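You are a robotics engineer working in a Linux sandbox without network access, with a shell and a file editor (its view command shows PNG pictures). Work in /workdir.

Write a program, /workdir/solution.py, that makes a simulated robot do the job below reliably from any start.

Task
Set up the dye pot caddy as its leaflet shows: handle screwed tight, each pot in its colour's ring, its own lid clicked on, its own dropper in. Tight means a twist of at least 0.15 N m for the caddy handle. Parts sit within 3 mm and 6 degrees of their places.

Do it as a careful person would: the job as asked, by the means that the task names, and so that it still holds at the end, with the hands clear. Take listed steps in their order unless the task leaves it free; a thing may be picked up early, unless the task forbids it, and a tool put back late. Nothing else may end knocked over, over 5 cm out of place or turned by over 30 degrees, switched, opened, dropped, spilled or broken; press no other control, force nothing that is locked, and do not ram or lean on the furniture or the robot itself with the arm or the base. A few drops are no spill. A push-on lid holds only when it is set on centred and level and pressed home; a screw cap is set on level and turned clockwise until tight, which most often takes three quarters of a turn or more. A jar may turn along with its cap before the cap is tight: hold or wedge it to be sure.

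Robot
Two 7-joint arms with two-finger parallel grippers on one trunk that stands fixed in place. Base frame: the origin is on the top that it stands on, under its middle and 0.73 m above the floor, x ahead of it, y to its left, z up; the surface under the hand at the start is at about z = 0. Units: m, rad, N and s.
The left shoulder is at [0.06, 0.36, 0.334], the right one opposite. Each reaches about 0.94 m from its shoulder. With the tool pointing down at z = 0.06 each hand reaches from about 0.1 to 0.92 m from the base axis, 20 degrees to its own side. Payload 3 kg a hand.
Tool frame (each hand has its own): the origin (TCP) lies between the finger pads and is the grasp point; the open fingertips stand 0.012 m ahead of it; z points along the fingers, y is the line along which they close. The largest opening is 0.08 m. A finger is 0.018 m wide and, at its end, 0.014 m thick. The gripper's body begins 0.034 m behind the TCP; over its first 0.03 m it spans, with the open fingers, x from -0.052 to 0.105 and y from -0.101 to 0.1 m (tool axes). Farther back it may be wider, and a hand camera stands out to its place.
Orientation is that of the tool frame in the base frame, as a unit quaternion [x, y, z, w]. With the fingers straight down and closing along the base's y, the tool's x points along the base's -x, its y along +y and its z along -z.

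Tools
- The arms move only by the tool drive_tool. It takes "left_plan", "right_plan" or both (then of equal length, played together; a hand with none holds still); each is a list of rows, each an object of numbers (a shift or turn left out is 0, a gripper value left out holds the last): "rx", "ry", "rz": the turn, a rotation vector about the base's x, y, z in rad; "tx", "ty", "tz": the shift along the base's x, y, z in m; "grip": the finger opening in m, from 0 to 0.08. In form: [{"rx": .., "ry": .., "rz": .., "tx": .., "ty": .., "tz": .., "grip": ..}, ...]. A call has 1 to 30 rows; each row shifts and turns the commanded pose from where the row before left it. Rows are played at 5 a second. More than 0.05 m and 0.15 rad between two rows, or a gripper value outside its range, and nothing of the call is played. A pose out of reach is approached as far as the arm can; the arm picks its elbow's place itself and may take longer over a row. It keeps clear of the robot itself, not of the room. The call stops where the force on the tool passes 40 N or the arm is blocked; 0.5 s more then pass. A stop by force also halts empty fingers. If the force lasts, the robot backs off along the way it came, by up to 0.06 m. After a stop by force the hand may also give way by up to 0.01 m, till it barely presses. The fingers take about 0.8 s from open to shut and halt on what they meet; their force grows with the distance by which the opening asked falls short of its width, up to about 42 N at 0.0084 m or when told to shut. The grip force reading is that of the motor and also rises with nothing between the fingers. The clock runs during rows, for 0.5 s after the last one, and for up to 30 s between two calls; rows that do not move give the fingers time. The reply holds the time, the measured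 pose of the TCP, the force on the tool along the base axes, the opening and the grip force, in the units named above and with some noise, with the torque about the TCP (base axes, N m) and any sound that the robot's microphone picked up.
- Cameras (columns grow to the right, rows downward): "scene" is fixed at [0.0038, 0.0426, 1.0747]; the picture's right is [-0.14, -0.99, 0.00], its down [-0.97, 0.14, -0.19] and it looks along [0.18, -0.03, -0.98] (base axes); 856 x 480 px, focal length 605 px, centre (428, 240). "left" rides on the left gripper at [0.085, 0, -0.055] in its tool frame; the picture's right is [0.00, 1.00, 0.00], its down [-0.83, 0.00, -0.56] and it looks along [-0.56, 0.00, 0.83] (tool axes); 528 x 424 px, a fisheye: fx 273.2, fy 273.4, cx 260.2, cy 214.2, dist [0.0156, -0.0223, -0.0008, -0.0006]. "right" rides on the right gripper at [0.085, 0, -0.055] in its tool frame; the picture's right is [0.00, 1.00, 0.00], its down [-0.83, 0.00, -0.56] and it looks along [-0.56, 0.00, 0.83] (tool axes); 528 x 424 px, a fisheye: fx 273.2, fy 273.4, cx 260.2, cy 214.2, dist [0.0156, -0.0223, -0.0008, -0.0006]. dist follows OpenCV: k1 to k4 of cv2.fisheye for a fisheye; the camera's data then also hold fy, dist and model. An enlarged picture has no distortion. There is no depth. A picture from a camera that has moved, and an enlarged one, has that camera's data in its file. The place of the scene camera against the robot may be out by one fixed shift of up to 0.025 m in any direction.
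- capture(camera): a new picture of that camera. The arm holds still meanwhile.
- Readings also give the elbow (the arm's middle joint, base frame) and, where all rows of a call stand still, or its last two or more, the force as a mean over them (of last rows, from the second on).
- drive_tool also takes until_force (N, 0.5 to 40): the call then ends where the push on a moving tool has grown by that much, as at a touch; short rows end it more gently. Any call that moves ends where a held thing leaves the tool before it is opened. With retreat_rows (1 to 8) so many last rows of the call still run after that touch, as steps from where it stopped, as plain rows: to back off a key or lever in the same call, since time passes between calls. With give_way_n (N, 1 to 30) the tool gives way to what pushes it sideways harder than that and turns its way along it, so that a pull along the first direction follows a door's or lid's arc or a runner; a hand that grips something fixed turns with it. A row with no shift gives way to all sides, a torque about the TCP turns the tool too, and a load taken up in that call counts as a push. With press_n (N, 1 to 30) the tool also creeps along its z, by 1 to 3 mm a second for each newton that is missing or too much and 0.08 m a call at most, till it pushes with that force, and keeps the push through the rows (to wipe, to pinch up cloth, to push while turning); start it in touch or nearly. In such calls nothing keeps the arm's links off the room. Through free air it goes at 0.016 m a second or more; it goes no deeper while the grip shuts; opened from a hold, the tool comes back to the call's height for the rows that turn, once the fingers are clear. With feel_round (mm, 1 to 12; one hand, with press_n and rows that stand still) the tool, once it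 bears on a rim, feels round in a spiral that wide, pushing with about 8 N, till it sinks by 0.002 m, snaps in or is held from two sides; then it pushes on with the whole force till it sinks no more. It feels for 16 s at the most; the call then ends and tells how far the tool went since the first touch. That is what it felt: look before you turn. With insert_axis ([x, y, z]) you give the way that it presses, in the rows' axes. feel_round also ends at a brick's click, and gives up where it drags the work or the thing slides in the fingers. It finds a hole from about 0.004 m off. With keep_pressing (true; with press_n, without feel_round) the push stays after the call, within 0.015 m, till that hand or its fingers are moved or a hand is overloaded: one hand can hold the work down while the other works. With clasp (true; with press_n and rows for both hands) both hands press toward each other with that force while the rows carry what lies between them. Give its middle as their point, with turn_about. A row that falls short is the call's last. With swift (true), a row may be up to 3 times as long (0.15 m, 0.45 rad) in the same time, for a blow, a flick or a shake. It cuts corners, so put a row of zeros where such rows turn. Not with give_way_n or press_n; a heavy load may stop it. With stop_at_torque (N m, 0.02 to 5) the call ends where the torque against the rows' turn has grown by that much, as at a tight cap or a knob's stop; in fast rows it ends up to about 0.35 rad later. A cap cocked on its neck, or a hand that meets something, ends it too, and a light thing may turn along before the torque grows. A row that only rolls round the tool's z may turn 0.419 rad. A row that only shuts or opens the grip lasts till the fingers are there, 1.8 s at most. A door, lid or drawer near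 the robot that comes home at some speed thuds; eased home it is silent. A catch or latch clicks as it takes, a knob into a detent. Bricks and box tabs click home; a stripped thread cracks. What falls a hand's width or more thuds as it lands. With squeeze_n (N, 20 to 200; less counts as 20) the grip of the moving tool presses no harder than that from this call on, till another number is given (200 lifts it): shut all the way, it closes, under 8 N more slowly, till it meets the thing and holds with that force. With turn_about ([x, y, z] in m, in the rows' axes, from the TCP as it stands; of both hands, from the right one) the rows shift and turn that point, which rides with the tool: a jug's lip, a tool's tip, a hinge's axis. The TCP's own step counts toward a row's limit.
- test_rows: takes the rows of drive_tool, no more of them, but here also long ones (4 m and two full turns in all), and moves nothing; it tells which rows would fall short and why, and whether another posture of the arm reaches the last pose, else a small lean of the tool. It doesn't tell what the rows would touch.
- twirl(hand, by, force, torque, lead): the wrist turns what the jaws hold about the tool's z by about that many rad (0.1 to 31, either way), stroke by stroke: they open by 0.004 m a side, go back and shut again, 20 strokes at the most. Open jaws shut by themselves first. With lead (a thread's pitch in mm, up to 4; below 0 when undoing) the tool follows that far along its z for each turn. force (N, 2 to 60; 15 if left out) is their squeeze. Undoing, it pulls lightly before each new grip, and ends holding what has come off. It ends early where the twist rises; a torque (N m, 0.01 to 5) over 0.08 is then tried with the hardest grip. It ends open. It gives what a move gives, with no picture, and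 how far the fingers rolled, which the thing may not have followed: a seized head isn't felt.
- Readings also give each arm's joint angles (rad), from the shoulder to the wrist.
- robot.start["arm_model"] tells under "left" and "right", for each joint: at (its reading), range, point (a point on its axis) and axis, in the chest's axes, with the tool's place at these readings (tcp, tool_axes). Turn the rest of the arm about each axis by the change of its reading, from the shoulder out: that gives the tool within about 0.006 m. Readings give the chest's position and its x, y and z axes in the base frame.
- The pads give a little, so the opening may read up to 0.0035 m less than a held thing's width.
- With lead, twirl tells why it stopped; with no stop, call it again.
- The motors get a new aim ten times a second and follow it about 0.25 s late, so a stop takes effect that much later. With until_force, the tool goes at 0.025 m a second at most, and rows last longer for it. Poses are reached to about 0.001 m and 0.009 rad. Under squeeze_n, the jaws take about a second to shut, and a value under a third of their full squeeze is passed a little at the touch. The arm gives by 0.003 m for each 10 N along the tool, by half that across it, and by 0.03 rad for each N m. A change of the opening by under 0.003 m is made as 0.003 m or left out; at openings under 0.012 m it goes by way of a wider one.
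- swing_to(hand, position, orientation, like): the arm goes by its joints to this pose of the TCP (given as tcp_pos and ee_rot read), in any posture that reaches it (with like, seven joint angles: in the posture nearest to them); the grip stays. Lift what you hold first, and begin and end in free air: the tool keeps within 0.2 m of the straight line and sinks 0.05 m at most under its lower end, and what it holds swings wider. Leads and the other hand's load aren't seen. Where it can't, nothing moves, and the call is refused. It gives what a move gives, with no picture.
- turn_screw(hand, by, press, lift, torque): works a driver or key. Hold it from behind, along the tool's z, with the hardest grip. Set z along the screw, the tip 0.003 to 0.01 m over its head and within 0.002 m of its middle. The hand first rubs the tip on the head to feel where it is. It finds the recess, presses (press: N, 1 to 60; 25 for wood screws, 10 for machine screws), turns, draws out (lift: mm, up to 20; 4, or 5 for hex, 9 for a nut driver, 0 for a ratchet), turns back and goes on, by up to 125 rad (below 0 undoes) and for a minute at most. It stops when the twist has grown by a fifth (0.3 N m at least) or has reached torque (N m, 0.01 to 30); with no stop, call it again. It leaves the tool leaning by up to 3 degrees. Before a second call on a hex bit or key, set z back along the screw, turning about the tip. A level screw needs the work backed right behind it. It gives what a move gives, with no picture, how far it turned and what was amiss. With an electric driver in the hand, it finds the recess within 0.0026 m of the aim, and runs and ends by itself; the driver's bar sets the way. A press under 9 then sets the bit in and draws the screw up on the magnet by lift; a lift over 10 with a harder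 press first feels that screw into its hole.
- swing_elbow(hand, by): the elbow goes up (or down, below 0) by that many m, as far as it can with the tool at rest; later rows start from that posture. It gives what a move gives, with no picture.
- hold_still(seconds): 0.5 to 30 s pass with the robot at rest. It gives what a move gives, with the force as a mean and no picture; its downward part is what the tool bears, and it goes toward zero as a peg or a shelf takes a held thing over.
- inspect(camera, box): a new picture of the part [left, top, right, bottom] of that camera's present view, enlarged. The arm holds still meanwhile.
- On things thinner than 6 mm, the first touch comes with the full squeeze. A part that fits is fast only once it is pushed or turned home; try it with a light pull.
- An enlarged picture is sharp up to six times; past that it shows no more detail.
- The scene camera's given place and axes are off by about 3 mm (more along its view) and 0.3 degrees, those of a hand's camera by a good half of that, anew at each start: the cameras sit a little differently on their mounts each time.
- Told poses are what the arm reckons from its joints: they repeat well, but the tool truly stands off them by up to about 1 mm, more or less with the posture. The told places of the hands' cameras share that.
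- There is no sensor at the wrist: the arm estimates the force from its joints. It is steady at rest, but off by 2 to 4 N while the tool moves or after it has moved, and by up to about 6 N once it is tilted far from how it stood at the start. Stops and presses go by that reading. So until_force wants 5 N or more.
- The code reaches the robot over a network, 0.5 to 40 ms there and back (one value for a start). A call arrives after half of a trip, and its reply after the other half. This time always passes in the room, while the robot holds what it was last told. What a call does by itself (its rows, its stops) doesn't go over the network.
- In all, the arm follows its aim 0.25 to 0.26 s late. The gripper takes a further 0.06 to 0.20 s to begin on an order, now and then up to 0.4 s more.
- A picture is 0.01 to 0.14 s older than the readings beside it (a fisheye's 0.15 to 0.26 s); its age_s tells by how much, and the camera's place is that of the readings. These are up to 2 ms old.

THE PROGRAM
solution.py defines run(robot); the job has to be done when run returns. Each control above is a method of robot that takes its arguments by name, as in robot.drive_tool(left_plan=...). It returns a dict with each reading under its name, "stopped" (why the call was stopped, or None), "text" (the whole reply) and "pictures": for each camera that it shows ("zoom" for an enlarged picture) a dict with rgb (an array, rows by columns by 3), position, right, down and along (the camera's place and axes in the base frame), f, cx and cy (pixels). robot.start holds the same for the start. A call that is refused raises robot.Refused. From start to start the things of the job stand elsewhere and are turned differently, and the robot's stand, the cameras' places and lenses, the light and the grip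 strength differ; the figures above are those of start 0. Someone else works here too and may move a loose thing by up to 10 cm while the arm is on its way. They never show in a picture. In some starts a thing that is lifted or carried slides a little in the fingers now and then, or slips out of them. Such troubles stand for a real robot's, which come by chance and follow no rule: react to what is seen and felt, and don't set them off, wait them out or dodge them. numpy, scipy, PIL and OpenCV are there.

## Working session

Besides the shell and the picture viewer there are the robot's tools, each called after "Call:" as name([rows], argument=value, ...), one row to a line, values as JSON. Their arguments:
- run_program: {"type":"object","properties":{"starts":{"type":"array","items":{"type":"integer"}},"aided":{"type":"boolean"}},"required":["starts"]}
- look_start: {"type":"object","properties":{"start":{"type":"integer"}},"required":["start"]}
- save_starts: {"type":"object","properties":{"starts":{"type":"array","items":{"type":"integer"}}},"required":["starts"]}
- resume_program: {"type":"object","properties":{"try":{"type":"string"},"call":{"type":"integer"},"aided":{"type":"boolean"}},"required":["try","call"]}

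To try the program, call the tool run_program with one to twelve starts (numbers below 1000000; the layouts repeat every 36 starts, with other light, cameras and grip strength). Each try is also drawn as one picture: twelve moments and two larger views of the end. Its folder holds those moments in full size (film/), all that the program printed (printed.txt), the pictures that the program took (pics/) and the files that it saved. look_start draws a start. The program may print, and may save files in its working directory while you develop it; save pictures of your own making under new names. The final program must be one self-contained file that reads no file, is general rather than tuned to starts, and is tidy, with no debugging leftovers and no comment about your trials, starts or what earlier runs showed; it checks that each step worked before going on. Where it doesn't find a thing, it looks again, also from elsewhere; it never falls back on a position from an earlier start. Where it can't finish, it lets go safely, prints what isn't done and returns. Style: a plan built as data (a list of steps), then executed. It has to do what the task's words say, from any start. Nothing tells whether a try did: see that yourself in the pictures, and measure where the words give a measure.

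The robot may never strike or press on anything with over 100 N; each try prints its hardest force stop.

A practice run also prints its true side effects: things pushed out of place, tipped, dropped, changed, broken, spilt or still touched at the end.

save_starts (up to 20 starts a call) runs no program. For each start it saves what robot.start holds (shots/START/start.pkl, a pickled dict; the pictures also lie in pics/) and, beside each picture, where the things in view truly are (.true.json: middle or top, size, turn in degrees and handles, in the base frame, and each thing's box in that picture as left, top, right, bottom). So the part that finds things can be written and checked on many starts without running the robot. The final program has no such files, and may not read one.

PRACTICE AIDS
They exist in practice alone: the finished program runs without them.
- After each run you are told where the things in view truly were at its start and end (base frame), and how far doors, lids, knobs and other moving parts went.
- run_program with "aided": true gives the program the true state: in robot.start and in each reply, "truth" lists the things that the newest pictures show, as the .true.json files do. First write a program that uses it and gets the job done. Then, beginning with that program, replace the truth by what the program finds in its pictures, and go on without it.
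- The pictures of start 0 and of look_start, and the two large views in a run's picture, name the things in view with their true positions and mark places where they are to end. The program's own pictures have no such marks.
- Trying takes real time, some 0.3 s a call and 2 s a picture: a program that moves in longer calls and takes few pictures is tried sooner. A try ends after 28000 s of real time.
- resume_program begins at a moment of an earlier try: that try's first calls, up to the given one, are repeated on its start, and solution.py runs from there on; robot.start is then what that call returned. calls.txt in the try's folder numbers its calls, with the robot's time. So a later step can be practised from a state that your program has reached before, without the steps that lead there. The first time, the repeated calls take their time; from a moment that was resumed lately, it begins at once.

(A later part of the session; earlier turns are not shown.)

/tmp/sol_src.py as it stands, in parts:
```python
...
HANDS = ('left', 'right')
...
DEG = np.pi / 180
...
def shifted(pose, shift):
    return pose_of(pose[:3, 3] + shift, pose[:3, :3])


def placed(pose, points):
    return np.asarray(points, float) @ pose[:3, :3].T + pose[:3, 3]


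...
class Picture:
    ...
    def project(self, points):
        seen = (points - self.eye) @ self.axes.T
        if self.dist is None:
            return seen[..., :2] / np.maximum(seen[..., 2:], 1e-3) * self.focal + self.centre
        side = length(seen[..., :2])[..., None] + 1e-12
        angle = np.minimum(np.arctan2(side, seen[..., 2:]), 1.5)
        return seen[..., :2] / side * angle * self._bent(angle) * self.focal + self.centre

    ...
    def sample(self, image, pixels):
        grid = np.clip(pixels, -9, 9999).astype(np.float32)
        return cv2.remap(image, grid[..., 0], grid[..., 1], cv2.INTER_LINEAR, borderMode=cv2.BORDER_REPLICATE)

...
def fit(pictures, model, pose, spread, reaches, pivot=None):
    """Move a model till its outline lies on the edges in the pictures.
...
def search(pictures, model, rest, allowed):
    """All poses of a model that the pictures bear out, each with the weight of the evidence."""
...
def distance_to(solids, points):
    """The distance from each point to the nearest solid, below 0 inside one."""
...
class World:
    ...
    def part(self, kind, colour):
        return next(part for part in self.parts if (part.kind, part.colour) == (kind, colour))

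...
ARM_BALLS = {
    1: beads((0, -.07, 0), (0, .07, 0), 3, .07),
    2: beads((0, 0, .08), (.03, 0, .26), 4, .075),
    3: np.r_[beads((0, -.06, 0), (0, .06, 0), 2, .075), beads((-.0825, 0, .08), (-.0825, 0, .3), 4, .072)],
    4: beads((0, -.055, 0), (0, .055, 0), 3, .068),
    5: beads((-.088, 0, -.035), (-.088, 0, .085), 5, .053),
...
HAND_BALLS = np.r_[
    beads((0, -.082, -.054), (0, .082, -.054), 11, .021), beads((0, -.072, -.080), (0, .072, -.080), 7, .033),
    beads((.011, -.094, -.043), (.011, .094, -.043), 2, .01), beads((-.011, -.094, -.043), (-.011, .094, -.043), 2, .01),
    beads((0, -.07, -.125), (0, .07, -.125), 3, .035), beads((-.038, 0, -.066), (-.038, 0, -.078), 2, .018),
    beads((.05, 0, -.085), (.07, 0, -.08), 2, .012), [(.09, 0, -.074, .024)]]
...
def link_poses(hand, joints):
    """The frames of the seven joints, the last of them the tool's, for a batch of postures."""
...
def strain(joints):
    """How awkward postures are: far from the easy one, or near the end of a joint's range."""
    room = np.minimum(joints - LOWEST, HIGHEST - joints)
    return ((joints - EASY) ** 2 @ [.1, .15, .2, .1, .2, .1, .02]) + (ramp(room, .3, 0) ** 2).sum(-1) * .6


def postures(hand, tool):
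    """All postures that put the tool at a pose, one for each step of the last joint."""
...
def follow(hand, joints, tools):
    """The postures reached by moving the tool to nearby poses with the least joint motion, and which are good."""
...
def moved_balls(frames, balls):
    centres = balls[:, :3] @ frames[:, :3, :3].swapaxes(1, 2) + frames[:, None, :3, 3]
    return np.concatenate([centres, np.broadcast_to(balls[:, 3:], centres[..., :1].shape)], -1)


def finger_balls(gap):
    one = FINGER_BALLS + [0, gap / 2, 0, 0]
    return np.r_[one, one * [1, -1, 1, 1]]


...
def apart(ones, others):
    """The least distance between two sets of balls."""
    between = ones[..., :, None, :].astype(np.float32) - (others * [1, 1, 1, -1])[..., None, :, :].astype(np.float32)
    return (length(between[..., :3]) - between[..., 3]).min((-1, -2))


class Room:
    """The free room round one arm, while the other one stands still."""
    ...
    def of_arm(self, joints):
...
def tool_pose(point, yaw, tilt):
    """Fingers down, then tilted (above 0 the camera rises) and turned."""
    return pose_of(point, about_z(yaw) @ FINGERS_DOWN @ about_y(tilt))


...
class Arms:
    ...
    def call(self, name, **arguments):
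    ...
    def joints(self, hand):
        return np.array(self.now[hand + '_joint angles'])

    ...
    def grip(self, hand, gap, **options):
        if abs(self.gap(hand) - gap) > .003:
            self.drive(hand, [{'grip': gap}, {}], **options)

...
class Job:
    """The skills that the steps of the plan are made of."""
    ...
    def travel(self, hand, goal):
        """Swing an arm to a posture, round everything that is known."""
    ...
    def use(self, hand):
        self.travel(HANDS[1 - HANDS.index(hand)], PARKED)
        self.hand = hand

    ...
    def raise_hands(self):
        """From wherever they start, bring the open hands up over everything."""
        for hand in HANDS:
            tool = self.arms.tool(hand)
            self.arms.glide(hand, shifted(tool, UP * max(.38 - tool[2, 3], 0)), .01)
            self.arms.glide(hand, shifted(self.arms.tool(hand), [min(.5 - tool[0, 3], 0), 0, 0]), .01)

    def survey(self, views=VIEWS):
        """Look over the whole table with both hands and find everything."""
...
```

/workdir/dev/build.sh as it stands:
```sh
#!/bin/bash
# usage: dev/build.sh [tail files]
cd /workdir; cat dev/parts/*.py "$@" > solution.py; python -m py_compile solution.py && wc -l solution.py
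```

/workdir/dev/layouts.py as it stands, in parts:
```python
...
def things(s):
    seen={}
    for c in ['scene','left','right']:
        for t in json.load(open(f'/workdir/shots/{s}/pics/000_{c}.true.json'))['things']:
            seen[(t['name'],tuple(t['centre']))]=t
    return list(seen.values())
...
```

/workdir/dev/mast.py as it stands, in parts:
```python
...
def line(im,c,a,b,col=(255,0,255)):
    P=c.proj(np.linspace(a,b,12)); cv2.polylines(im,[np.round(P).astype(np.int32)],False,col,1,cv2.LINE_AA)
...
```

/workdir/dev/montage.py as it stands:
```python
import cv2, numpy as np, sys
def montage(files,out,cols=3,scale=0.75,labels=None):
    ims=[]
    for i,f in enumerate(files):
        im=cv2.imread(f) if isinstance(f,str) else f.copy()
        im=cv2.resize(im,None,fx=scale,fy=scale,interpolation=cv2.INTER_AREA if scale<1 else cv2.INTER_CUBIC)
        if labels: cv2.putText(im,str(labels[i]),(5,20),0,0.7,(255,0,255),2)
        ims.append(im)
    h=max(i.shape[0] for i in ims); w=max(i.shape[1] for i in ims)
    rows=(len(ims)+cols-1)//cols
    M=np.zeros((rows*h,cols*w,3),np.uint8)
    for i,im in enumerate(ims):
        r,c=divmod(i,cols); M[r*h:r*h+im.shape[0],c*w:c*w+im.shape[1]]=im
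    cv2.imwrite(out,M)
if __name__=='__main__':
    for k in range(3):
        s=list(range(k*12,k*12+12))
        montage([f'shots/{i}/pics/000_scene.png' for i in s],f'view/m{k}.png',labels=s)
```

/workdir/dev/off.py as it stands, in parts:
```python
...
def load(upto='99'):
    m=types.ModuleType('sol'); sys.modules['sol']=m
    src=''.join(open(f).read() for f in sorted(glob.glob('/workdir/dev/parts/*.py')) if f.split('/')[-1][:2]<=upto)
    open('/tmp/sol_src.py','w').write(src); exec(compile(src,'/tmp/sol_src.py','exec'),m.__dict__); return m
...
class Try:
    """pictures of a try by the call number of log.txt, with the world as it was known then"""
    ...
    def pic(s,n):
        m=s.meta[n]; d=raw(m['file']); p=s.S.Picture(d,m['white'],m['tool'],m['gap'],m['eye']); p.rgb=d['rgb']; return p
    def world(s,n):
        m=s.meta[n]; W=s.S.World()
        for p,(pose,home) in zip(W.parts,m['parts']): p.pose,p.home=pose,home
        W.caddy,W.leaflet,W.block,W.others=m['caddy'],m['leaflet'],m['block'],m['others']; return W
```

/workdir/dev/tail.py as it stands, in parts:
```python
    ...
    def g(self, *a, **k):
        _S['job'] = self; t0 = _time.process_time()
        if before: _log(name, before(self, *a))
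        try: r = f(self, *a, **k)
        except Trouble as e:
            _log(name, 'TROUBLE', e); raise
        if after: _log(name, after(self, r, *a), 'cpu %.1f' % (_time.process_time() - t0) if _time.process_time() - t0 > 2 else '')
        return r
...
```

```bash
cd /workdir; cat > /tmp/v3.py <<'E'
import sys; sys.path.insert(0,'/workdir/dev')
from off import *
S=load()
t=Try(S,'021_start3')
for n,m in t.meta.items():
    if n<140:
        print(n,m['by'],m['hand'],[(x['centre'],x.get('tilt')) for x in m['truth'] if x['name']=='caddy handle'])
ims=[]
for n in (46,47,74,77,80,83):
    if n in t.meta: ims.append(cv2.resize(t.pic(n).rgb[...,::-1],(600,480)))
while len(ims)<6: ims.append(ims[0]*0)
cv2.imwrite('view/a.png',np.vstack([np.hstack(ims[:3]),np.hstack(ims[3:])]))
for s in range(36):
    T=things(s); l=[t for t in T if 'caddy leaflet' in t['name']][0]
    ys=[t['centre'][1] for t in T if t['name'] in('dye pot','pot lid','caddy handle','dropper','pot caddy')]
    print(s,l['centre'][:2],'%.2f %.2f'%(min(ys),max(ys)),[(t['name'][:14],t['centre'][1:]) for t in T if 'leaflet' in t['name'] and t is not l])
E
python /tmp/v3.py
```

```text
8 survey left [([0.348, -0.43, 0.02], 92)]
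11 survey left [([0.348, -0.43, 0.02], 92)]
14 survey left [([0.348, -0.43, 0.02], 92)]
17 survey left [([0.348, -0.43, 0.02], 92)]
22 survey right [([0.348, -0.43, 0.02], 92)]
25 survey right [([0.348, -0.43, 0.02], 92)]
28 survey right [([0.348, -0.43, 0.02], 92)]
31 survey right [([0.348, -0.43, 0.02], 92)]
35 look_at right [([0.348, -0.43, 0.02], 92)]
41 take right [([0.395, -0.444, 0.083], 92)]
46 check_surroundings right [([0.442, 0.441, 0.177], 0)]
47 put_down right [([0.442, 0.441, 0.177], 0)]
60 survey right [([0.443, 0.441, 0.067], 0)]
63 survey right [([0.443, 0.441, 0.067], 0)]
66 survey right [([0.443, 0.441, 0.067], 0)]
69 survey right [([0.443, 0.441, 0.067], 0)]
74 survey left [([0.443, 0.441, 0.067], 0)]
77 survey left [([0.443, 0.441, 0.067], 0)]
80 survey left [([0.443, 0.441, 0.067], 0)]
83 survey left [([0.443, 0.441, 0.067], 0)]
86 survey left [([0.443, 0.441, 0.067], 0)]
89 survey left [([0.443, 0.441, 0.067], 0)]
92 survey left [([0.443, 0.441, 0.067], 0)]
95 survey left [([0.443, 0.441, 0.067], 0)]
100 survey right [([0.443, 0.441, 0.067], 0)]
103 survey right [([0.443, 0.441, 0.067], 0)]
106 survey right [([0.443, 0.441, 0.067], 0)]
109 survey right [([0.443, 0.441, 0.067], 0)]
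112 survey right [([0.443, 0.441, 0.067], 0)]
115 survey right [([0.443, 0.441, 0.067], 0)]
118 survey right [([0.443, 0.441, 0.067], 0)]
121 survey right [([0.443, 0.441, 0.067], 0)]
126 survey left [([0.443, 0.441, 0.067], 0)]
129 survey left [([0.443, 0.441, 0.067], 0)]
132 survey left [([0.443, 0.441, 0.067], 0)]
135 survey left [([0.443, 0.441, 0.067], 0)]
138 survey left [([0.443, 0.441, 0.067], 0)]
0 [0.576, -0.103] -0.39 0.37 []
1 [0.624, -0.01] -0.32 0.39 []
2 [0.612, -0.074] -0.39 0.31 []
3 [0.599, -0.071] -0.43 0.29 []
4 [0.617, -0.13] -0.52 0.29 []
5 [0.608, -0.019] -0.33 0.35 []
6 [0.624, -0.11] -0.50 0.36 []
7 [0.617, -0.026] -0.39 0.41 []
8 [0.624, 0.092] -0.26 0.41 []
9 [0.625, 0.171] -0.20 0.47 []
10 [0.574, 0.14] -0.19 0.50 []
11 [0.574, -0.137] -0.47 0.35 []
12 [0.626, -0.05] -0.37 0.39 []
13 [0.617, 0.078] -0.28 0.38 []
14 [0.626, 0.001] -0.21 0.43 []
15 [0.541, 0.073] -0.24 0.52 []
16 [0.62, -0.128] -0.42 0.27 []
17 [0.603, 0.076] -0.32 0.41 []
18 [0.611, -0.036] -0.34 0.31 []
19 [0.624, -0.11] -0.45 0.17 []
20 [0.624, -0.01] -0.38 0.40 []
21 [0.574, 0.14] -0.19 0.56 []
22 [0.602, -0.101] -0.39 0.27 []
23 [0.613, 0.009] -0.35 0.36 []
24 [0.616, -0.016] -0.34 0.43 []
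25 [0.624, -0.11] -0.38 0.28 []
26 [0.574, -0.013] -0.33 0.41 []
27 [0.625, -0.097] -0.30 0.26 []
28 [0.623, -0.176] -0.37 0.25 []
29 [0.574, 0.04] -0.33 0.35 []
30 [0.605, 0.076] -0.20 0.43 []
31 [0.624, -0.01] -0.36 0.39 []
32 [0.624, 0.063] -0.29 0.50 []
33 [0.615, 0.092] -0.22 0.44 []
34 [0.625, -0.093] -0.47 0.25 []
35 [0.615, 0.079] -0.36 0.36 []
```

View /workdir/view/a.png

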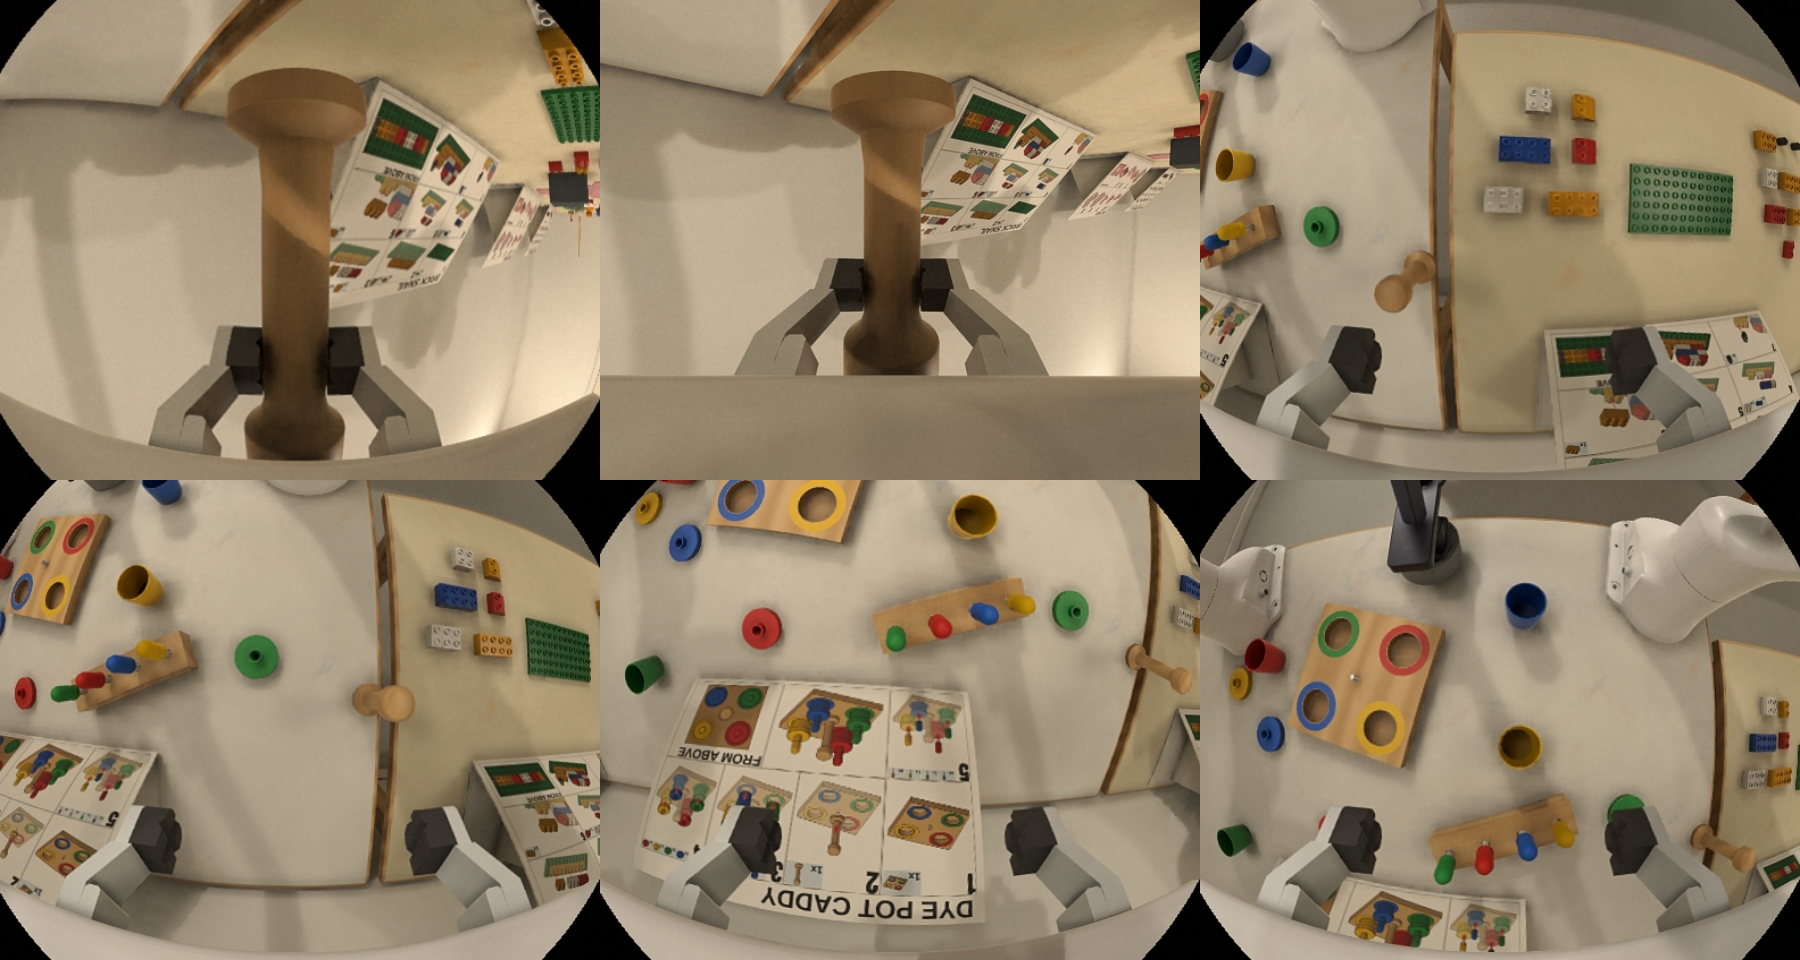

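```bash
cd /workdir; grep -h "test_rows" runs/021_*/log.txt | grep -v 'test_rows [lr] *$' | cut -c1-600 | head -8; grep -h REFUSED runs/02*/log.txt | cut -c1-200
```

```text
 167  259.4     test_rows l  row 5 (row 5: the arm would meet the robot's body; short by 0.018 m and 0.0 rad; no clear posture reaches the last pose from here; it does with the tool turned by [-0.244, -0.017, 0.07] rad about the base axes)
 169  260.9     test_rows l  row 3, 4, 5 (row 3: the arm would meet the robot's body; short by 0.011 m and 0.0 rad; no clear posture reaches the last pose from here; it does with the tool turned by [-0.506, -0.14, 0.087] rad about the base axes)
 171  262.7     test_rows l  row 3, 4, 5 (row 3: the arm would meet the robot's body; short by 0.004 m and 0.0 rad; no clear posture reaches the last pose from here; it does with the tool turned by [-0.244, -0.052, 0.07] rad about the base axes)
 173  264.9     test_rows l  row 4, 5 (row 4: the arm would meet the robot's body; short by 0.006 m and 0.0 rad; no clear posture reaches the last pose from here; it does with the tool turned by [-0.244, 0.07, 0.07] rad about the base axes)
 175  267.0     test_rows l  row 3, 4, 5 (row 3: the arm would meet the robot's body; short by 0.004 m and 0.0 rad; no clear posture reaches the last pose from here; it does with the tool turned by [-0.14, 0.209, -0.07] rad about the base axes)
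 177  268.4     test_rows l  row 4, 5 (row 4: the arm would meet the robot's body; short by 0.012 m and 0.0 rad; no clear posture reaches the last pose from here; it does with the tool turned by [-0.14, 0.209, -0.07] rad about the base axes)
 180  271.5     test_rows l  row 5 (row 5: the arm would meet the robot's body; short by 0.005 m and 0.0 rad; no clear posture reaches the last pose from here; it does with the tool turned by [-0.227, -0.052, 0.14] rad about the base axes)
 182  272.9     test_rows l  row 5 (row 5: the arm would meet the robot's body; short by 0.006 m and 0.0 rad; no clear posture reaches the last pose from here; it does with the tool turned by [-0.227, -0.052, 0.14] rad about the base axes)
 434  686.6    REFUSED swing_to was refused: it found no way there; nothing moved
  42   67.6    REFUSED swing_to was refused: it found no way there; nothing moved
  43   67.6    REFUSED swing_to was refused: it found no way there; nothing moved
  44   67.6    REFUSED swing_to was refused: it found no way there; nothing moved
  45   67.6    REFUSED swing_to was refused: it found no way there; nothing moved
  46   67.6    REFUSED swing_to was refused: it found no way there; nothing moved
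  47   67.6    REFUSED swing_to was refused: it found no way there; nothing moved
  48   67.6    REFUSED swing_to was refused: it found no way there; nothing moved
  49   67.6    REFUSED swing_to was refused: it found no way there; nothing moved
  50   67.6    REFUSED swing_to was refused: it found no way there; nothing moved
  51   67.6    REFUSED swing_to was refused: it found no way there; nothing moved
  52   67.6    REFUSED swing_to was refused: it found no way there; nothing moved
  53   67.6    REFUSED swing_to was refused: it found no way there; nothing moved
```

```bash
cd /workdir; cat > dev/exp_self.py <<'E'


import pickle as _pk
def run(robot):
    job = Job(robot); arms = job.arms; rng = np.random.default_rng(1); out = []
    job.raise_hands(); job.survey()
    for hand in HANDS:
        job.use(hand); arms.grip(hand, .04); sg = 1 if hand == 'left' else -1
        room = job.room(hand, .04); n = 0
        while n < 70:
            target = np.array([(.06, .36 * sg), (.06, -.36 * sg), (.06, -.36 * sg), (0.02, 0)][n % 4])
            a = rng.uniform(-1.7, 1.7); r = rng.uniform(.17, .28)
            point = np.r_[target + r * np.array([np.cos(a), np.sin(a)]), rng.uniform(.11, .15)]
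            tool = tool_pose(point, rng.uniform(0, 2 * np.pi), rng.uniform(-45, 45) * DEG)
            q = postures(hand, tool)
            if not len(q): continue
            q = q[room.of_arm(q) > .035]
            if not len(q): continue
            q = q[np.argmin(strain(q))]
            if strain(q) > 2.5: continue
            n += 1
            try: job.travel(hand, q)
            except Trouble as e:
                out.append(dict(hand=hand, refused=str(e), a=arms.joints(hand), b=q)); continue
            for drop, da in ((point[2] - .025, 0), (point[2] - .05, .5), (0, -.3)):
                d = -np.array([np.cos(a + da), np.sin(a + da), 0]) * .008
                rows = [{'tz': float(-drop / 5)}] * 5 + [{'tx': float(d[0]), 'ty': float(d[1])}] * 25
                r_ = arms.call('test_rows', **{hand + '_plan': rows})
                out.append(dict(hand=hand, q=arms.joints(hand), other=arms.joints(HANDS[1 - HANDS.index(hand)]), rows=rows, text=r_.get(hand + ' hand would fall short')))
            _pk.dump(out, open('exp.pkl', 'wb'))
E
dev/build.sh dev/exp_self.py
```

```text
1538 solution.py
```

Call:
run_program(starts=[0])

```text
start 0: the program ran to its end; ended at 669 s after 663 calls; force stops 0; side effects: none; picture: runs/022_start0/film.png
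truly, at the start (base frame, m): pot caddy middle [0.341, -0.159, 0.019], turned 172.0 degrees; dye pot middle [0.242, -0.342, 0.029], turned 66.0 degrees; dropper middle [0.354, 0.223, 0.058], turned -108.0 degrees; dye pot middle [0.174, 0.129, 0.029], turned -117.0 degrees; dropper middle [0.382, 0.314, 0.058], turned -108.0 degrees; dye pot middle [0.158, -0.164, 0.029], turned 115.0 degrees; dropper middle [0.339, 0.177, 0.058], turned -108.0 degrees; dye pot middle [0.328, 0.069, 0.029], turned -75.0 degrees; dropper middle [0.368, 0.271, 0.058], turned -108.0 degrees; caddy handle middle [0.387, -0.393, 0.02], turned 63.0 degrees; pot lid middle [0.133, 0.24, 0.011], turned -135.0 degrees; pot lid middle [0.204, 0.041, 0.011], turned -83.0 degrees; pot lid middle [0.236, 0.373, 0.011], turned -150.0 degrees; pot lid middle [0.111, 0.024, 0.011], turned 32.0 degrees; dye pot caddy leaflet middle [0.576, -0.103, 0.133], turned -90.0 degrees; dropper block middle [0.36, 0.246, 0.02], turned -108.0 degrees
truly, at the end (base frame, m): pot caddy middle [0.341, -0.159, 0.019], turned 172.0 degrees; dye pot middle [0.242, -0.342, 0.029], turned 66.0 degrees; dropper middle [0.354, 0.223, 0.058], turned -108.0 degrees; dye pot middle [0.174, 0.129, 0.029], turned -117.0 degrees; dropper middle [0.382, 0.314, 0.058], turned -108.0 degrees; dye pot middle [0.158, -0.164, 0.029], turned 115.0 degrees; dropper middle [0.339, 0.177, 0.058], turned -108.0 degrees; dye pot middle [0.328, 0.069, 0.029], turned -75.0 degrees; dropper middle [0.368, 0.271, 0.058], turned -108.0 degrees; caddy handle middle [0.387, -0.393, 0.02], turned 63.0 degrees; pot lid middle [0.133, 0.24, 0.011], turned -135.0 degrees; pot lid middle [0.204, 0.041, 0.011], turned -83.0 degrees; pot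 lid middle [0.236, 0.373, 0.011], turned -150.0 degrees; pot lid middle [0.111, 0.024, 0.011], turned 32.0 degrees; dropper block middle [0.36, 0.246, 0.02], turned -108.0 degrees
```

```bash
cd /workdir; cat > /tmp/s1.py <<'E'
import sys,re,pickle; sys.path.insert(0,'/workdir/dev')
from off import *
from collections import Counter
S=load()
D=pickle.load(open('runs/022_start0/exp.pkl','rb'))
print(len(D), Counter(re.sub(r'[-\d.]+','',(d.get('text') or d.get('refused') or 'none').split('(')[-1].split(';')[0]) for d in D))
def parts(hand,q,other):
    R=S.Room(hand,S.ROBOT_STAND,other,.04); fr=S.link_poses(hand,q); o=S.link_poses(S.HANDS[1-S.HANDS.index(hand)],other)
    own={'L%d'%k:S.moved_balls(fr[k],b)[0] for k,b in S.ARM_BALLS.items()}
    own['hand']=S.moved_balls(fr[6],S.HAND_BALLS[:-1])[0]; own['cam']=S.moved_balls(fr[6],S.HAND_BALLS[-1:])[0]; own['fing']=S.moved_balls(fr[6],S.finger_balls(.04))[0]
    res={}
    names=['mastfoot','bracket','foot_l','col_l','foot_r','col_r']
    for a in ('L3','L4','L5','hand','cam','fing'):
        for n,sd in zip(names,S.ROBOT_STAND):
            if n[-2]=='_': n=n[:-2]+('_own' if n[-1]==hand[0] else '_oth')
            res[a,n]=(S.distance_to([sd],own[a][:,:3])-own[a][:,3]).min()
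        res[a,'mast']=S.apart(own[a],S.MAST_BALLS)
        for k in (1,2,3): res[a,'oth%d'%k]=S.apart(own[a],S.moved_balls(o[k],S.ARM_BALLS[k])[0])
        if a!='L3':
            for k in (1,2): res[a,'own%d'%k]=S.apart(own[a],own['L%d'%k])
    return res
out=[]
for d in D:
    if not d.get('text') or 'body' not in d['text'].split('(')[1].split(';')[0]: continue
    row=int(re.match(r'row (\d+)',d['text']).group(1)); short=float(re.search(r'short by ([\d.]+)',d['text']).group(1))
    q=d['q'][None]; T=S.link_poses(d['hand'],q)[6,0]; ok=True
    for i,r in enumerate(d['rows'][:row]):
        v=np.array([r.get(k,0) for k in('tx','ty','tz')])
        if i==row-1: v=v*max(0,1-short/np.linalg.norm(v))
        T=S.shifted(T,v); q,g=S.follow(d['hand'],q,T[None]); ok&=g[0]
    res=parts(d['hand'],q,d['other']); k=sorted(res,key=res.get)[:2]
    out.append((k[0],res[k[0]],k[1],res[k[1]],ok,T[:3,3],row,short))
from collections import defaultdict
G=defaultdict(list)
for o in out: G[o[0]].append(o[1]*1e3)
for k,v in sorted(G.items()): print(k,len(v),np.round(sorted(v)).astype(int))
pickle.dump(out,open('/tmp/s1.pkl','wb'))
E
python /tmp/s1.py
```

```text
416 Counter({"row : the arm would meet the robot's body": 283, ' is at the shoulder)': 52, 'row : the arm would meet the other arm': 44, 'none': 32, 'row : the arm is stretched': 3, 'the arm does not take the posture asked for': 1, 'swing_to was refused: it found no way there': 1})
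('L3', 'mast') 2 [-35  -2]
('L4', 'bracket') 4 [-9  4 10 14]
('L4', 'col_oth') 8 [-9  1  7 14 14 19 20 22]
('L4', 'col_own') 9 [ 4  4  6 13 15 18 20 22 34]
('L4', 'mast') 16 [-53 -53 -50 -39 -32 -28 -28 -26 -24 -23 -19 -15  -6  -2   1   2]
('L4', 'oth1') 39 [-33 -30 -25  -9  -9  -8  -7  -6  -3  -2   2   2   3   7  10  11  12  14
  14  15  17  17  17  17  18  18  18  19  20  20  20  21  22  23  23  24
  24  24  36]
('L4', 'own1') 15 [-4 -3  4 12 15 21 22 28 29 29 31 31 43 44 45]
('L5', 'bracket') 1 [-30]
('L5', 'mast') 5 [-29 -29 -28 -28 -27]
('L5', 'oth1') 10 [ 1  5  6  7  8 10 11 13 17 25]
('L5', 'own1') 1 [-2]
('cam', 'bracket') 3 [-42 -21  -2]
('cam', 'col_oth') 5 [ 3  8 14 16 37]
('cam', 'col_own') 7 [-1  6 10 11 27 37 39]
('cam', 'foot_oth') 24 [13 16 19 19 22 23 23 24 24 25 26 27 27 27 28 28 28 28 29 30 32 32 36 37]
('cam', 'foot_own') 5 [15 26 27 28 35]
('cam', 'mast') 6 [-19 -18 -17 -16 -14  41]
('cam', 'mastfoot') 1 [-18]
('cam', 'own1') 1 [21]
('fing', 'bracket') 7 [-28 -28 -27 -27 -16 -15 -13]
('fing', 'foot_oth') 4 [22 24 26 27]
('fing', 'foot_own') 10 [ 9 14 23 23 23 29 34 35 37 37]
('fing', 'mast') 1 [-21]
('hand', 'bracket') 23 [-50 -45 -45 -41 -41 -40 -39 -38 -37 -37 -36 -36 -36 -35 -35 -34 -33 -31
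 -31 -30 -30 -28   9]
('hand', 'col_oth') 3 [10 20 26]
('hand', 'foot_oth') 55 [10 13 14 14 15 15 16 17 17 17 18 18 18 18 19 19 19 20 20 20 20 20 22 22
 22 22 22 22 22 22 22 23 23 23 23 23 23 23 24 24 24 24 25 25 25 26 26 26
 26 27 27 27 28 29 31]
('hand', 'foot_own') 10 [-8 -2  6  6 14 15 18 20 26 29]
('hand', 'mast') 5 [-38 -22 -19 -18 -16]
('hand', 'oth1') 3 [-8 -3 17]
```

```bash
cd /workdir; grep -l REFUSED runs/02*/log.txt; awk '$1>=31 && $1<=62' runs/021_start4/log.txt | cut -c1-200 | grep -v survey; grep -n "swing_to" runs/021_start4/calls.txt | sed -n 10,26p | cut -c1-260
```

```text
runs/021_start10/log.txt
runs/021_start4/log.txt
  31   40.6     capture r  
  31   40.6 fit_part ========== handle
  31   40.6 take handle 64 options
  32   56.5     drive r [0 0 0 0 0 0]  -> p [ 0.3001 -0.0996  0.3299] F [1. 1. 3.] gap 0.052   
  33   58.5     swing r dq 0.01  -> p [ 0.3457 -0.2481  0.0832] F [0. 2. 3.] gap 0.052   
  34   58.5     test_rows r  
  34   58.5 take_stance right yaw 77 tilt 35 roll 0 cost 1.16 q [ 0.52  0.11  0.03  2.71 -0.58  0.86 -0.3 ] 
  35   58.5     inspect r {'box': [135, 0, 384, 248]} 
  35   58.5 look_at handle moved 2.5 mm ERR(mm) [-1.5 -1.8 -0.6] tilt 92 yaw 77.0  score 0.90 0.42
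  36   60.1     drive r [-0.0047 -0.0235 -0.0296  0.0004 -0.0024 -0.0056]  -> p [ 0.3406 -0.2717  0.0536] F [ 0. -1.  1.] gap 0.052   
  37   63.3     drive r [-0.0053 -0.0245 -0.036   0.0005 -0.0015 -0.0029] {'until_force': 9} -> p [ 0.3352 -0.297   0.0167] F [1. 0. 3.] gap 0.052   
  38   64.6     drive r [ 0.0001  0.0008  0.0009 -0.0035 -0.0007  0.003 ]  -> p [ 0.3355 -0.2955  0.0182] F [0. 0. 2.] gap 0.052   
  39   65.9     drive r [0 0 0 0 0 0] {'squeeze_n': 200} -> p [ 0.3354 -0.2955  0.018 ] F [0. 0. 2.] gap 0.0345   
  40   67.6     drive r [0.0103 0.044  0.0651 0.0017 0.0091 0.0026]  -> p [ 0.3455 -0.2514  0.083 ] F [ 0. -1.  0.] gap 0.0345   
  41   67.6     inspect r {'box': [70, 0, 450, 380]} 
  41   67.6 look_in_hand [100.1232  -0.4013  65.5391] axis [-0.8395  0.0034 -0.5433]
  41   67.6 look_in_hand [100.472   -0.0306  63.7365] axis [-0.8436  0.004  -0.537 ] ERR(mm) [-1.2 -1.   0.5] tilt 92 yaw 57.0  score 0.76 0.76
  41   67.6 take True 
  41   67.6 put_down [ 0.28 -0.34  0.  ]
  42   67.6    REFUSED swing_to was refused: it found no way there; nothing moved
  43   67.6    REFUSED swing_to was refused: it found no way there; nothing moved
  44   67.6    REFUSED swing_to was refused: it found no way there; nothing moved
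  45   67.6    REFUSED swing_to was refused: it found no way there; nothing moved
  46   67.6    REFUSED swing_to was refused: it found no way there; nothing moved
  47   67.6    REFUSED swing_to was refused: it found no way there; nothing moved
  48   67.6    REFUSED swing_to was refused: it found no way there; nothing moved
  49   67.6    REFUSED swing_to was refused: it found no way there; nothing moved
  50   67.6    REFUSED swing_to was refused: it found no way there; nothing moved
  51   67.6    REFUSED swing_to was refused: it found no way there; nothing moved
  52   67.6    REFUSED swing_to was refused: it found no way there; nothing moved
  53   67.6    REFUSED swing_to was refused: it found no way there; nothing moved
  54   73.9     swing r dq 0.04  -> p [ 0.279  -0.3474  0.1954] F [ 3. -0.  1.] gap 0.0345   
  55   73.9     test_rows r  
  55   73.9 take_stance right yaw -98 tilt -58 roll 0 cost 1.30 q [ 1.7  -0.64 -1.13  2.85 -0.94  1.8  -3.22] 
  57   74.9     capture r  
  58   74.9     inspect r {'box': [71, 0, 451, 380]} 
  58   74.9 look_in_hand [100.472   -0.0306  63.7365] axis [-0.8436  0.004  -0.537 ]
  58   74.9 look_in_hand [99.6668 -0.5815 63.9569] axis [-0.8412  0.0062 -0.5407] ERR(mm) [ 0.1  0.5 -0.1] tilt 0 yaw 83.0  score 0.78 0.79
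  59   76.8     drive r [ 0.0008  0.0072 -0.0649  0.0046 -0.0014  0.    ]  -> p [ 0.2798 -0.34    0.13  ] F [ 1. -1.  1.] gap 0.0345   
  60   78.4     drive r [ 0.     -0.0001 -0.0166  0.0019 -0.0024  0.0005] {'until_force': 7} -> p [ 0.2795 -0.3393  0.1179] F [-2. -0.  3.] gap 0.0345 STOP: stopped in row 6 (right hand): the force on
  61   79.7     drive r [0 0 0 0 0 0]  -> p [ 0.2795 -0.3393  0.1178] F [-1. -0.  2.] gap 0.0525   
  62   81.5     drive r [0.0092 0.0665 0.0437 0.     0.     0.    ]  -> p [ 0.2888 -0.2725  0.1617] F [ 0. -0.  2.] gap 0.0525   
  62   81.5 take handle 445 options
26:26 36.6 s swing_to
29:29 39.6 s swing_to
33:33 58.5 s swing_to
42:42 73.9 s swing_to
51:51 87.0 s swing_to
52:52 89.5 s swing_to
54:54 93.6 s swing_to
55:55 96.0 s swing_to
56:56 98.5 s swing_to
68:68 112.7 s swing_to
69:69 114.4 s swing_to
79:79 124.9 s swing_to
125:125 216.0 s swing_to
135:135 227.4 s swing_to
144:144 244.2 s swing_to
145:145 246.6 s swing_to
147:147 250.9 s swing_to
```

```bash
cd /workdir
cat > /tmp/v4.py <<'E'
import sys; sys.path.insert(0,'/workdir/dev')
from off import *
S=load()
def rect(p,pose,res=10000):
    ax=pose[:3,2]; mid=S.placed(pose,[0,0,.05]); u=np.cross(ax,mid-p.eye); u/=np.linalg.norm(u)
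    s,r=np.meshgrid(np.arange(-.01,.115,1/res),np.arange(-.015,.015,1/res))
    P=pose[:3,3]+s[...,None]*ax+r[...,None]*u
    im=p.sample(p.rgb,p.project(P))[...,::-1].copy()
    for k in range(-1,12): cv2.line(im,(int((k*.01+.01)*res),0),(int((k*.01+.01)*res),12),(255,0,255),1); cv2.putText(im,str(k*10),(int((k*.01+.01)*res),26),0,.4,(255,0,255))
    for k in (-10,-5,0,5,10): cv2.line(im,(0,int((k/1e3+.015)*res)),(12,int((k/1e3+.015)*res)),(255,0,255),1)
    print(np.degrees(np.arccos(ax@(mid-p.eye)/np.linalg.norm(mid-p.eye))))
    return im
ims=[]
for R in ('021_start26','021_start10'):
    t=Try(S,R)
    for n,m in t.meta.items():
        if m['by']=='take' and m['held']>8 and m['in_hand'][2,2]>-.9:
            k=max(x for x in t.meta if x<n); W=t.world(k); part=W.parts[m['held']]; p=t.pic(k)
            pose=S.fit([p],part.model,part.pose,[.006,.006,.0003,.03,.03,.1],S.CLOSE_REACHES)
            print(R,k,n,pose[:3,2],pose[:3,3]); ims.append(rect(p,pose))
cv2.imwrite('view/a.png',np.vstack(ims[:4]))
E
python /tmp/v4.py
```

```text
021_start26 423 428 [0.68946087 0.71657563 0.10565544] [ 0.26704523 -0.28319936  0.00589207]
100.01176719347147
021_start26 548 553 [0.71116113 0.69409632 0.11171455] [ 0.25650283 -0.27602592  0.0057234 ]
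100.10776734299817
021_start26 634 640 [-0.76526999 -0.63816632  0.08429465] [ 0.45076129 -0.08087579  0.0070489 ]
94.46019639007308
021_start10 678 683 [-0.99445226 -0.00520639  0.10505995] [ 0.52258561 -0.11855611  0.00766982]
95.05307413649074
021_start10 774 779 [-0.21484053 -0.97257254  0.08914146] [0.3811486  0.07518863 0.00778251]
98.88104096685112
021_start10 864 870 [ 0.57040859 -0.81687035  0.08577216] [0.2255518  0.03980111 0.00787294]
98.88554181259285
```

View /workdir/view/a.png

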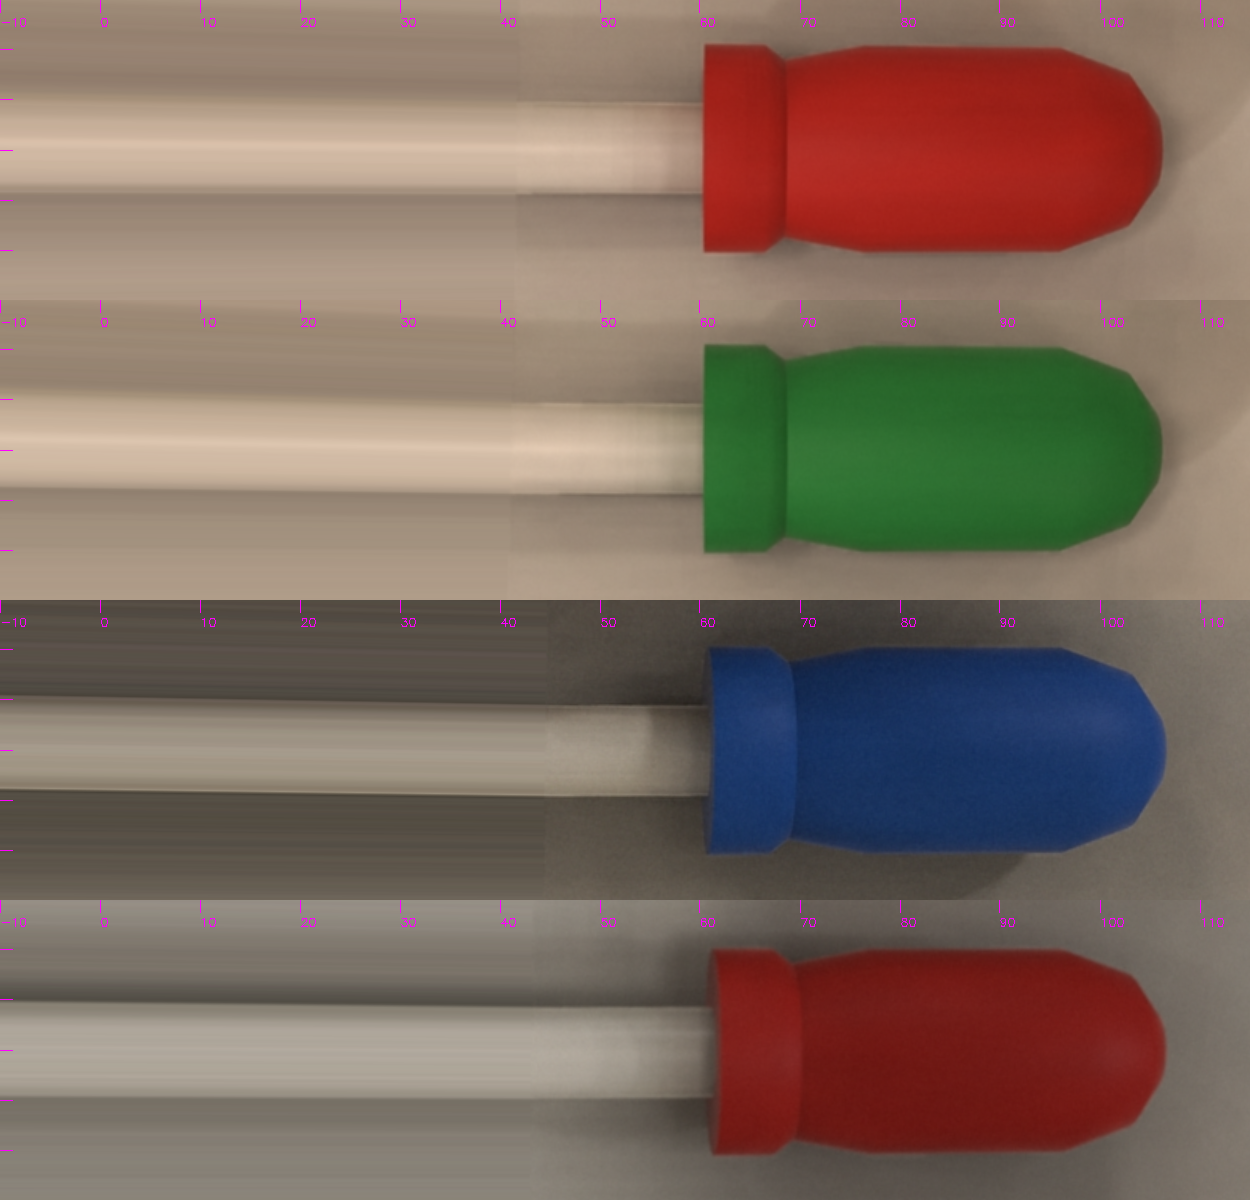

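```bash
cd /workdir; python - <<'E'
import sys; sys.path.insert(0,'dev')
from layouts import things
for n in ('dropper','dye pot','pot lid','caddy handle','dropper block'):
    print([t for t in things(0) if t['name']==n][0])
E
cat > /tmp/v5.py <<'E'
import sys; sys.path.insert(0,'/workdir/dev')
from off import *
S=load()
ims=[]
for R,ns in (('021_start26',(363,456,488)),('021_start4',None),('021_start10',None)):
    t=Try(S,R)
    ns=ns or [n for n,m in t.meta.items() if m['by']=='look_at_place' and m['held']>8][:7:3]
    for n in ns:
        p=t.pic(n); m=t.meta[n]; u=p.project(S.placed(m['tool']@m['in_hand'],[0,0,.02]))
        x,y=np.int32(u); c=p.rgb[max(y-100,0):y+80,x-90:x+90,::-1]
        ims.append(cv2.resize(c,(540,540),interpolation=cv2.INTER_CUBIC))
        hsv=cv2.cvtColor((p.smooth/m['white']).astype(np.float32),cv2.COLOR_RGB2HSV); print(R,n,hsv[y,x-14:x+15:2,1].round(2),hsv[y,x-14:x+15:4,2].round())
montage(ims,'view/a.png',3,1)
E
python /tmp/v5.py
```

```text
{'name': 'dropper', 'centre': [0.354, 0.223, 0.058], 'size': [0.021, 0.021, 0.106], 'yaw': -108.0, 'tilt': 2, 'foot_top_z': [0.005, 0.112], 'box': [536, 76, 545, 88]}
{'name': 'dye pot', 'centre': [0.242, -0.342, 0.029], 'size': [0.052, 0.051, 0.058], 'yaw': 66.0, 'tilt': 0, 'foot_top_z': [0.0, 0.058], 'box': [76, -81, 172, -20]}
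{'name': 'pot lid', 'centre': [0.133, 0.24, 0.011], 'size': [0.058, 0.058, 0.022], 'yaw': -135.0, 'tilt': 0, 'foot_top_z': [0.0, 0.022]}
{'name': 'caddy handle', 'centre': [0.387, -0.393, 0.02], 'size': [0.044, 0.044, 0.134], 'yaw': 63.0, 'tilt': 92, 'foot_top_z': [-0.005, 0.044], 'box': [32, -1, 163, 107]}
{'name': 'dropper block', 'centre': [0.36, 0.246, 0.02], 'size': [0.19, 0.05, 0.04], 'yaw': -108.0, 'tilt': 0, 'foot_top_z': [0.0, 0.04], 'box': [480, 15, 555, 126]}
021_start26 363 [0.13 0.13 0.13 0.12 0.12 0.12 0.12 0.13 0.13 0.15 0.18 0.22 0.35 0.38
 0.38] [148. 141. 145. 153. 155. 158. 144. 142.]
021_start26 456 [0.47 0.14 0.13 0.13 0.14 0.14 0.13 0.12 0.11 0.1  0.09 0.08 0.08 0.08
 0.09] [ 92. 148. 149. 147. 149. 149. 152. 152.]
021_start26 488 [0.01 0.01 0.01 0.01 0.01 0.01 0.01 0.01 0.01 0.02 0.02 0.05 0.08 0.39
 0.83] [160. 160. 162. 160. 154. 147. 149.  89.]
021_start4 409 [0.44 0.45 0.31 0.17 0.15 0.13 0.13 0.12 0.1  0.08 0.08 0.07 0.05 0.04
 0.04] [125. 145. 163. 164. 167. 172. 181. 191.]
021_start4 501 [0.21 0.03 0.01 0.02 0.   0.01 0.01 0.04 0.05 0.07 0.09 0.1  0.12 0.12
 0.13] [152. 177. 159. 153. 150. 141. 139. 153.]
021_start4 586 [0.56 0.19 0.1  0.07 0.05 0.06 0.07 0.08 0.07 0.08 0.07 0.06 0.05 0.06
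 0.28] [ 71. 134. 132. 131. 132. 135. 139.  95.]
021_start10 619 [0.09 0.1  0.11 0.11 0.12 0.14 0.15 0.17 0.19 0.15 0.31 0.45 0.47 0.46
 0.44] [134. 135. 133. 132. 134.  86.  87.  90.]
021_start10 716 [0.07 0.08 0.1  0.12 0.14 0.14 0.14 0.16 0.18 0.18 0.18 0.18 0.18 0.16
 0.14] [148. 134. 129. 123. 118. 119. 127. 134.]
021_start10 806 [0.   0.   0.01 0.02 0.05 0.06 0.05 0.04 0.03 0.02 0.02 0.03 0.03 0.04
 0.05] [136. 136. 122. 111. 104. 104. 104. 104.]
```

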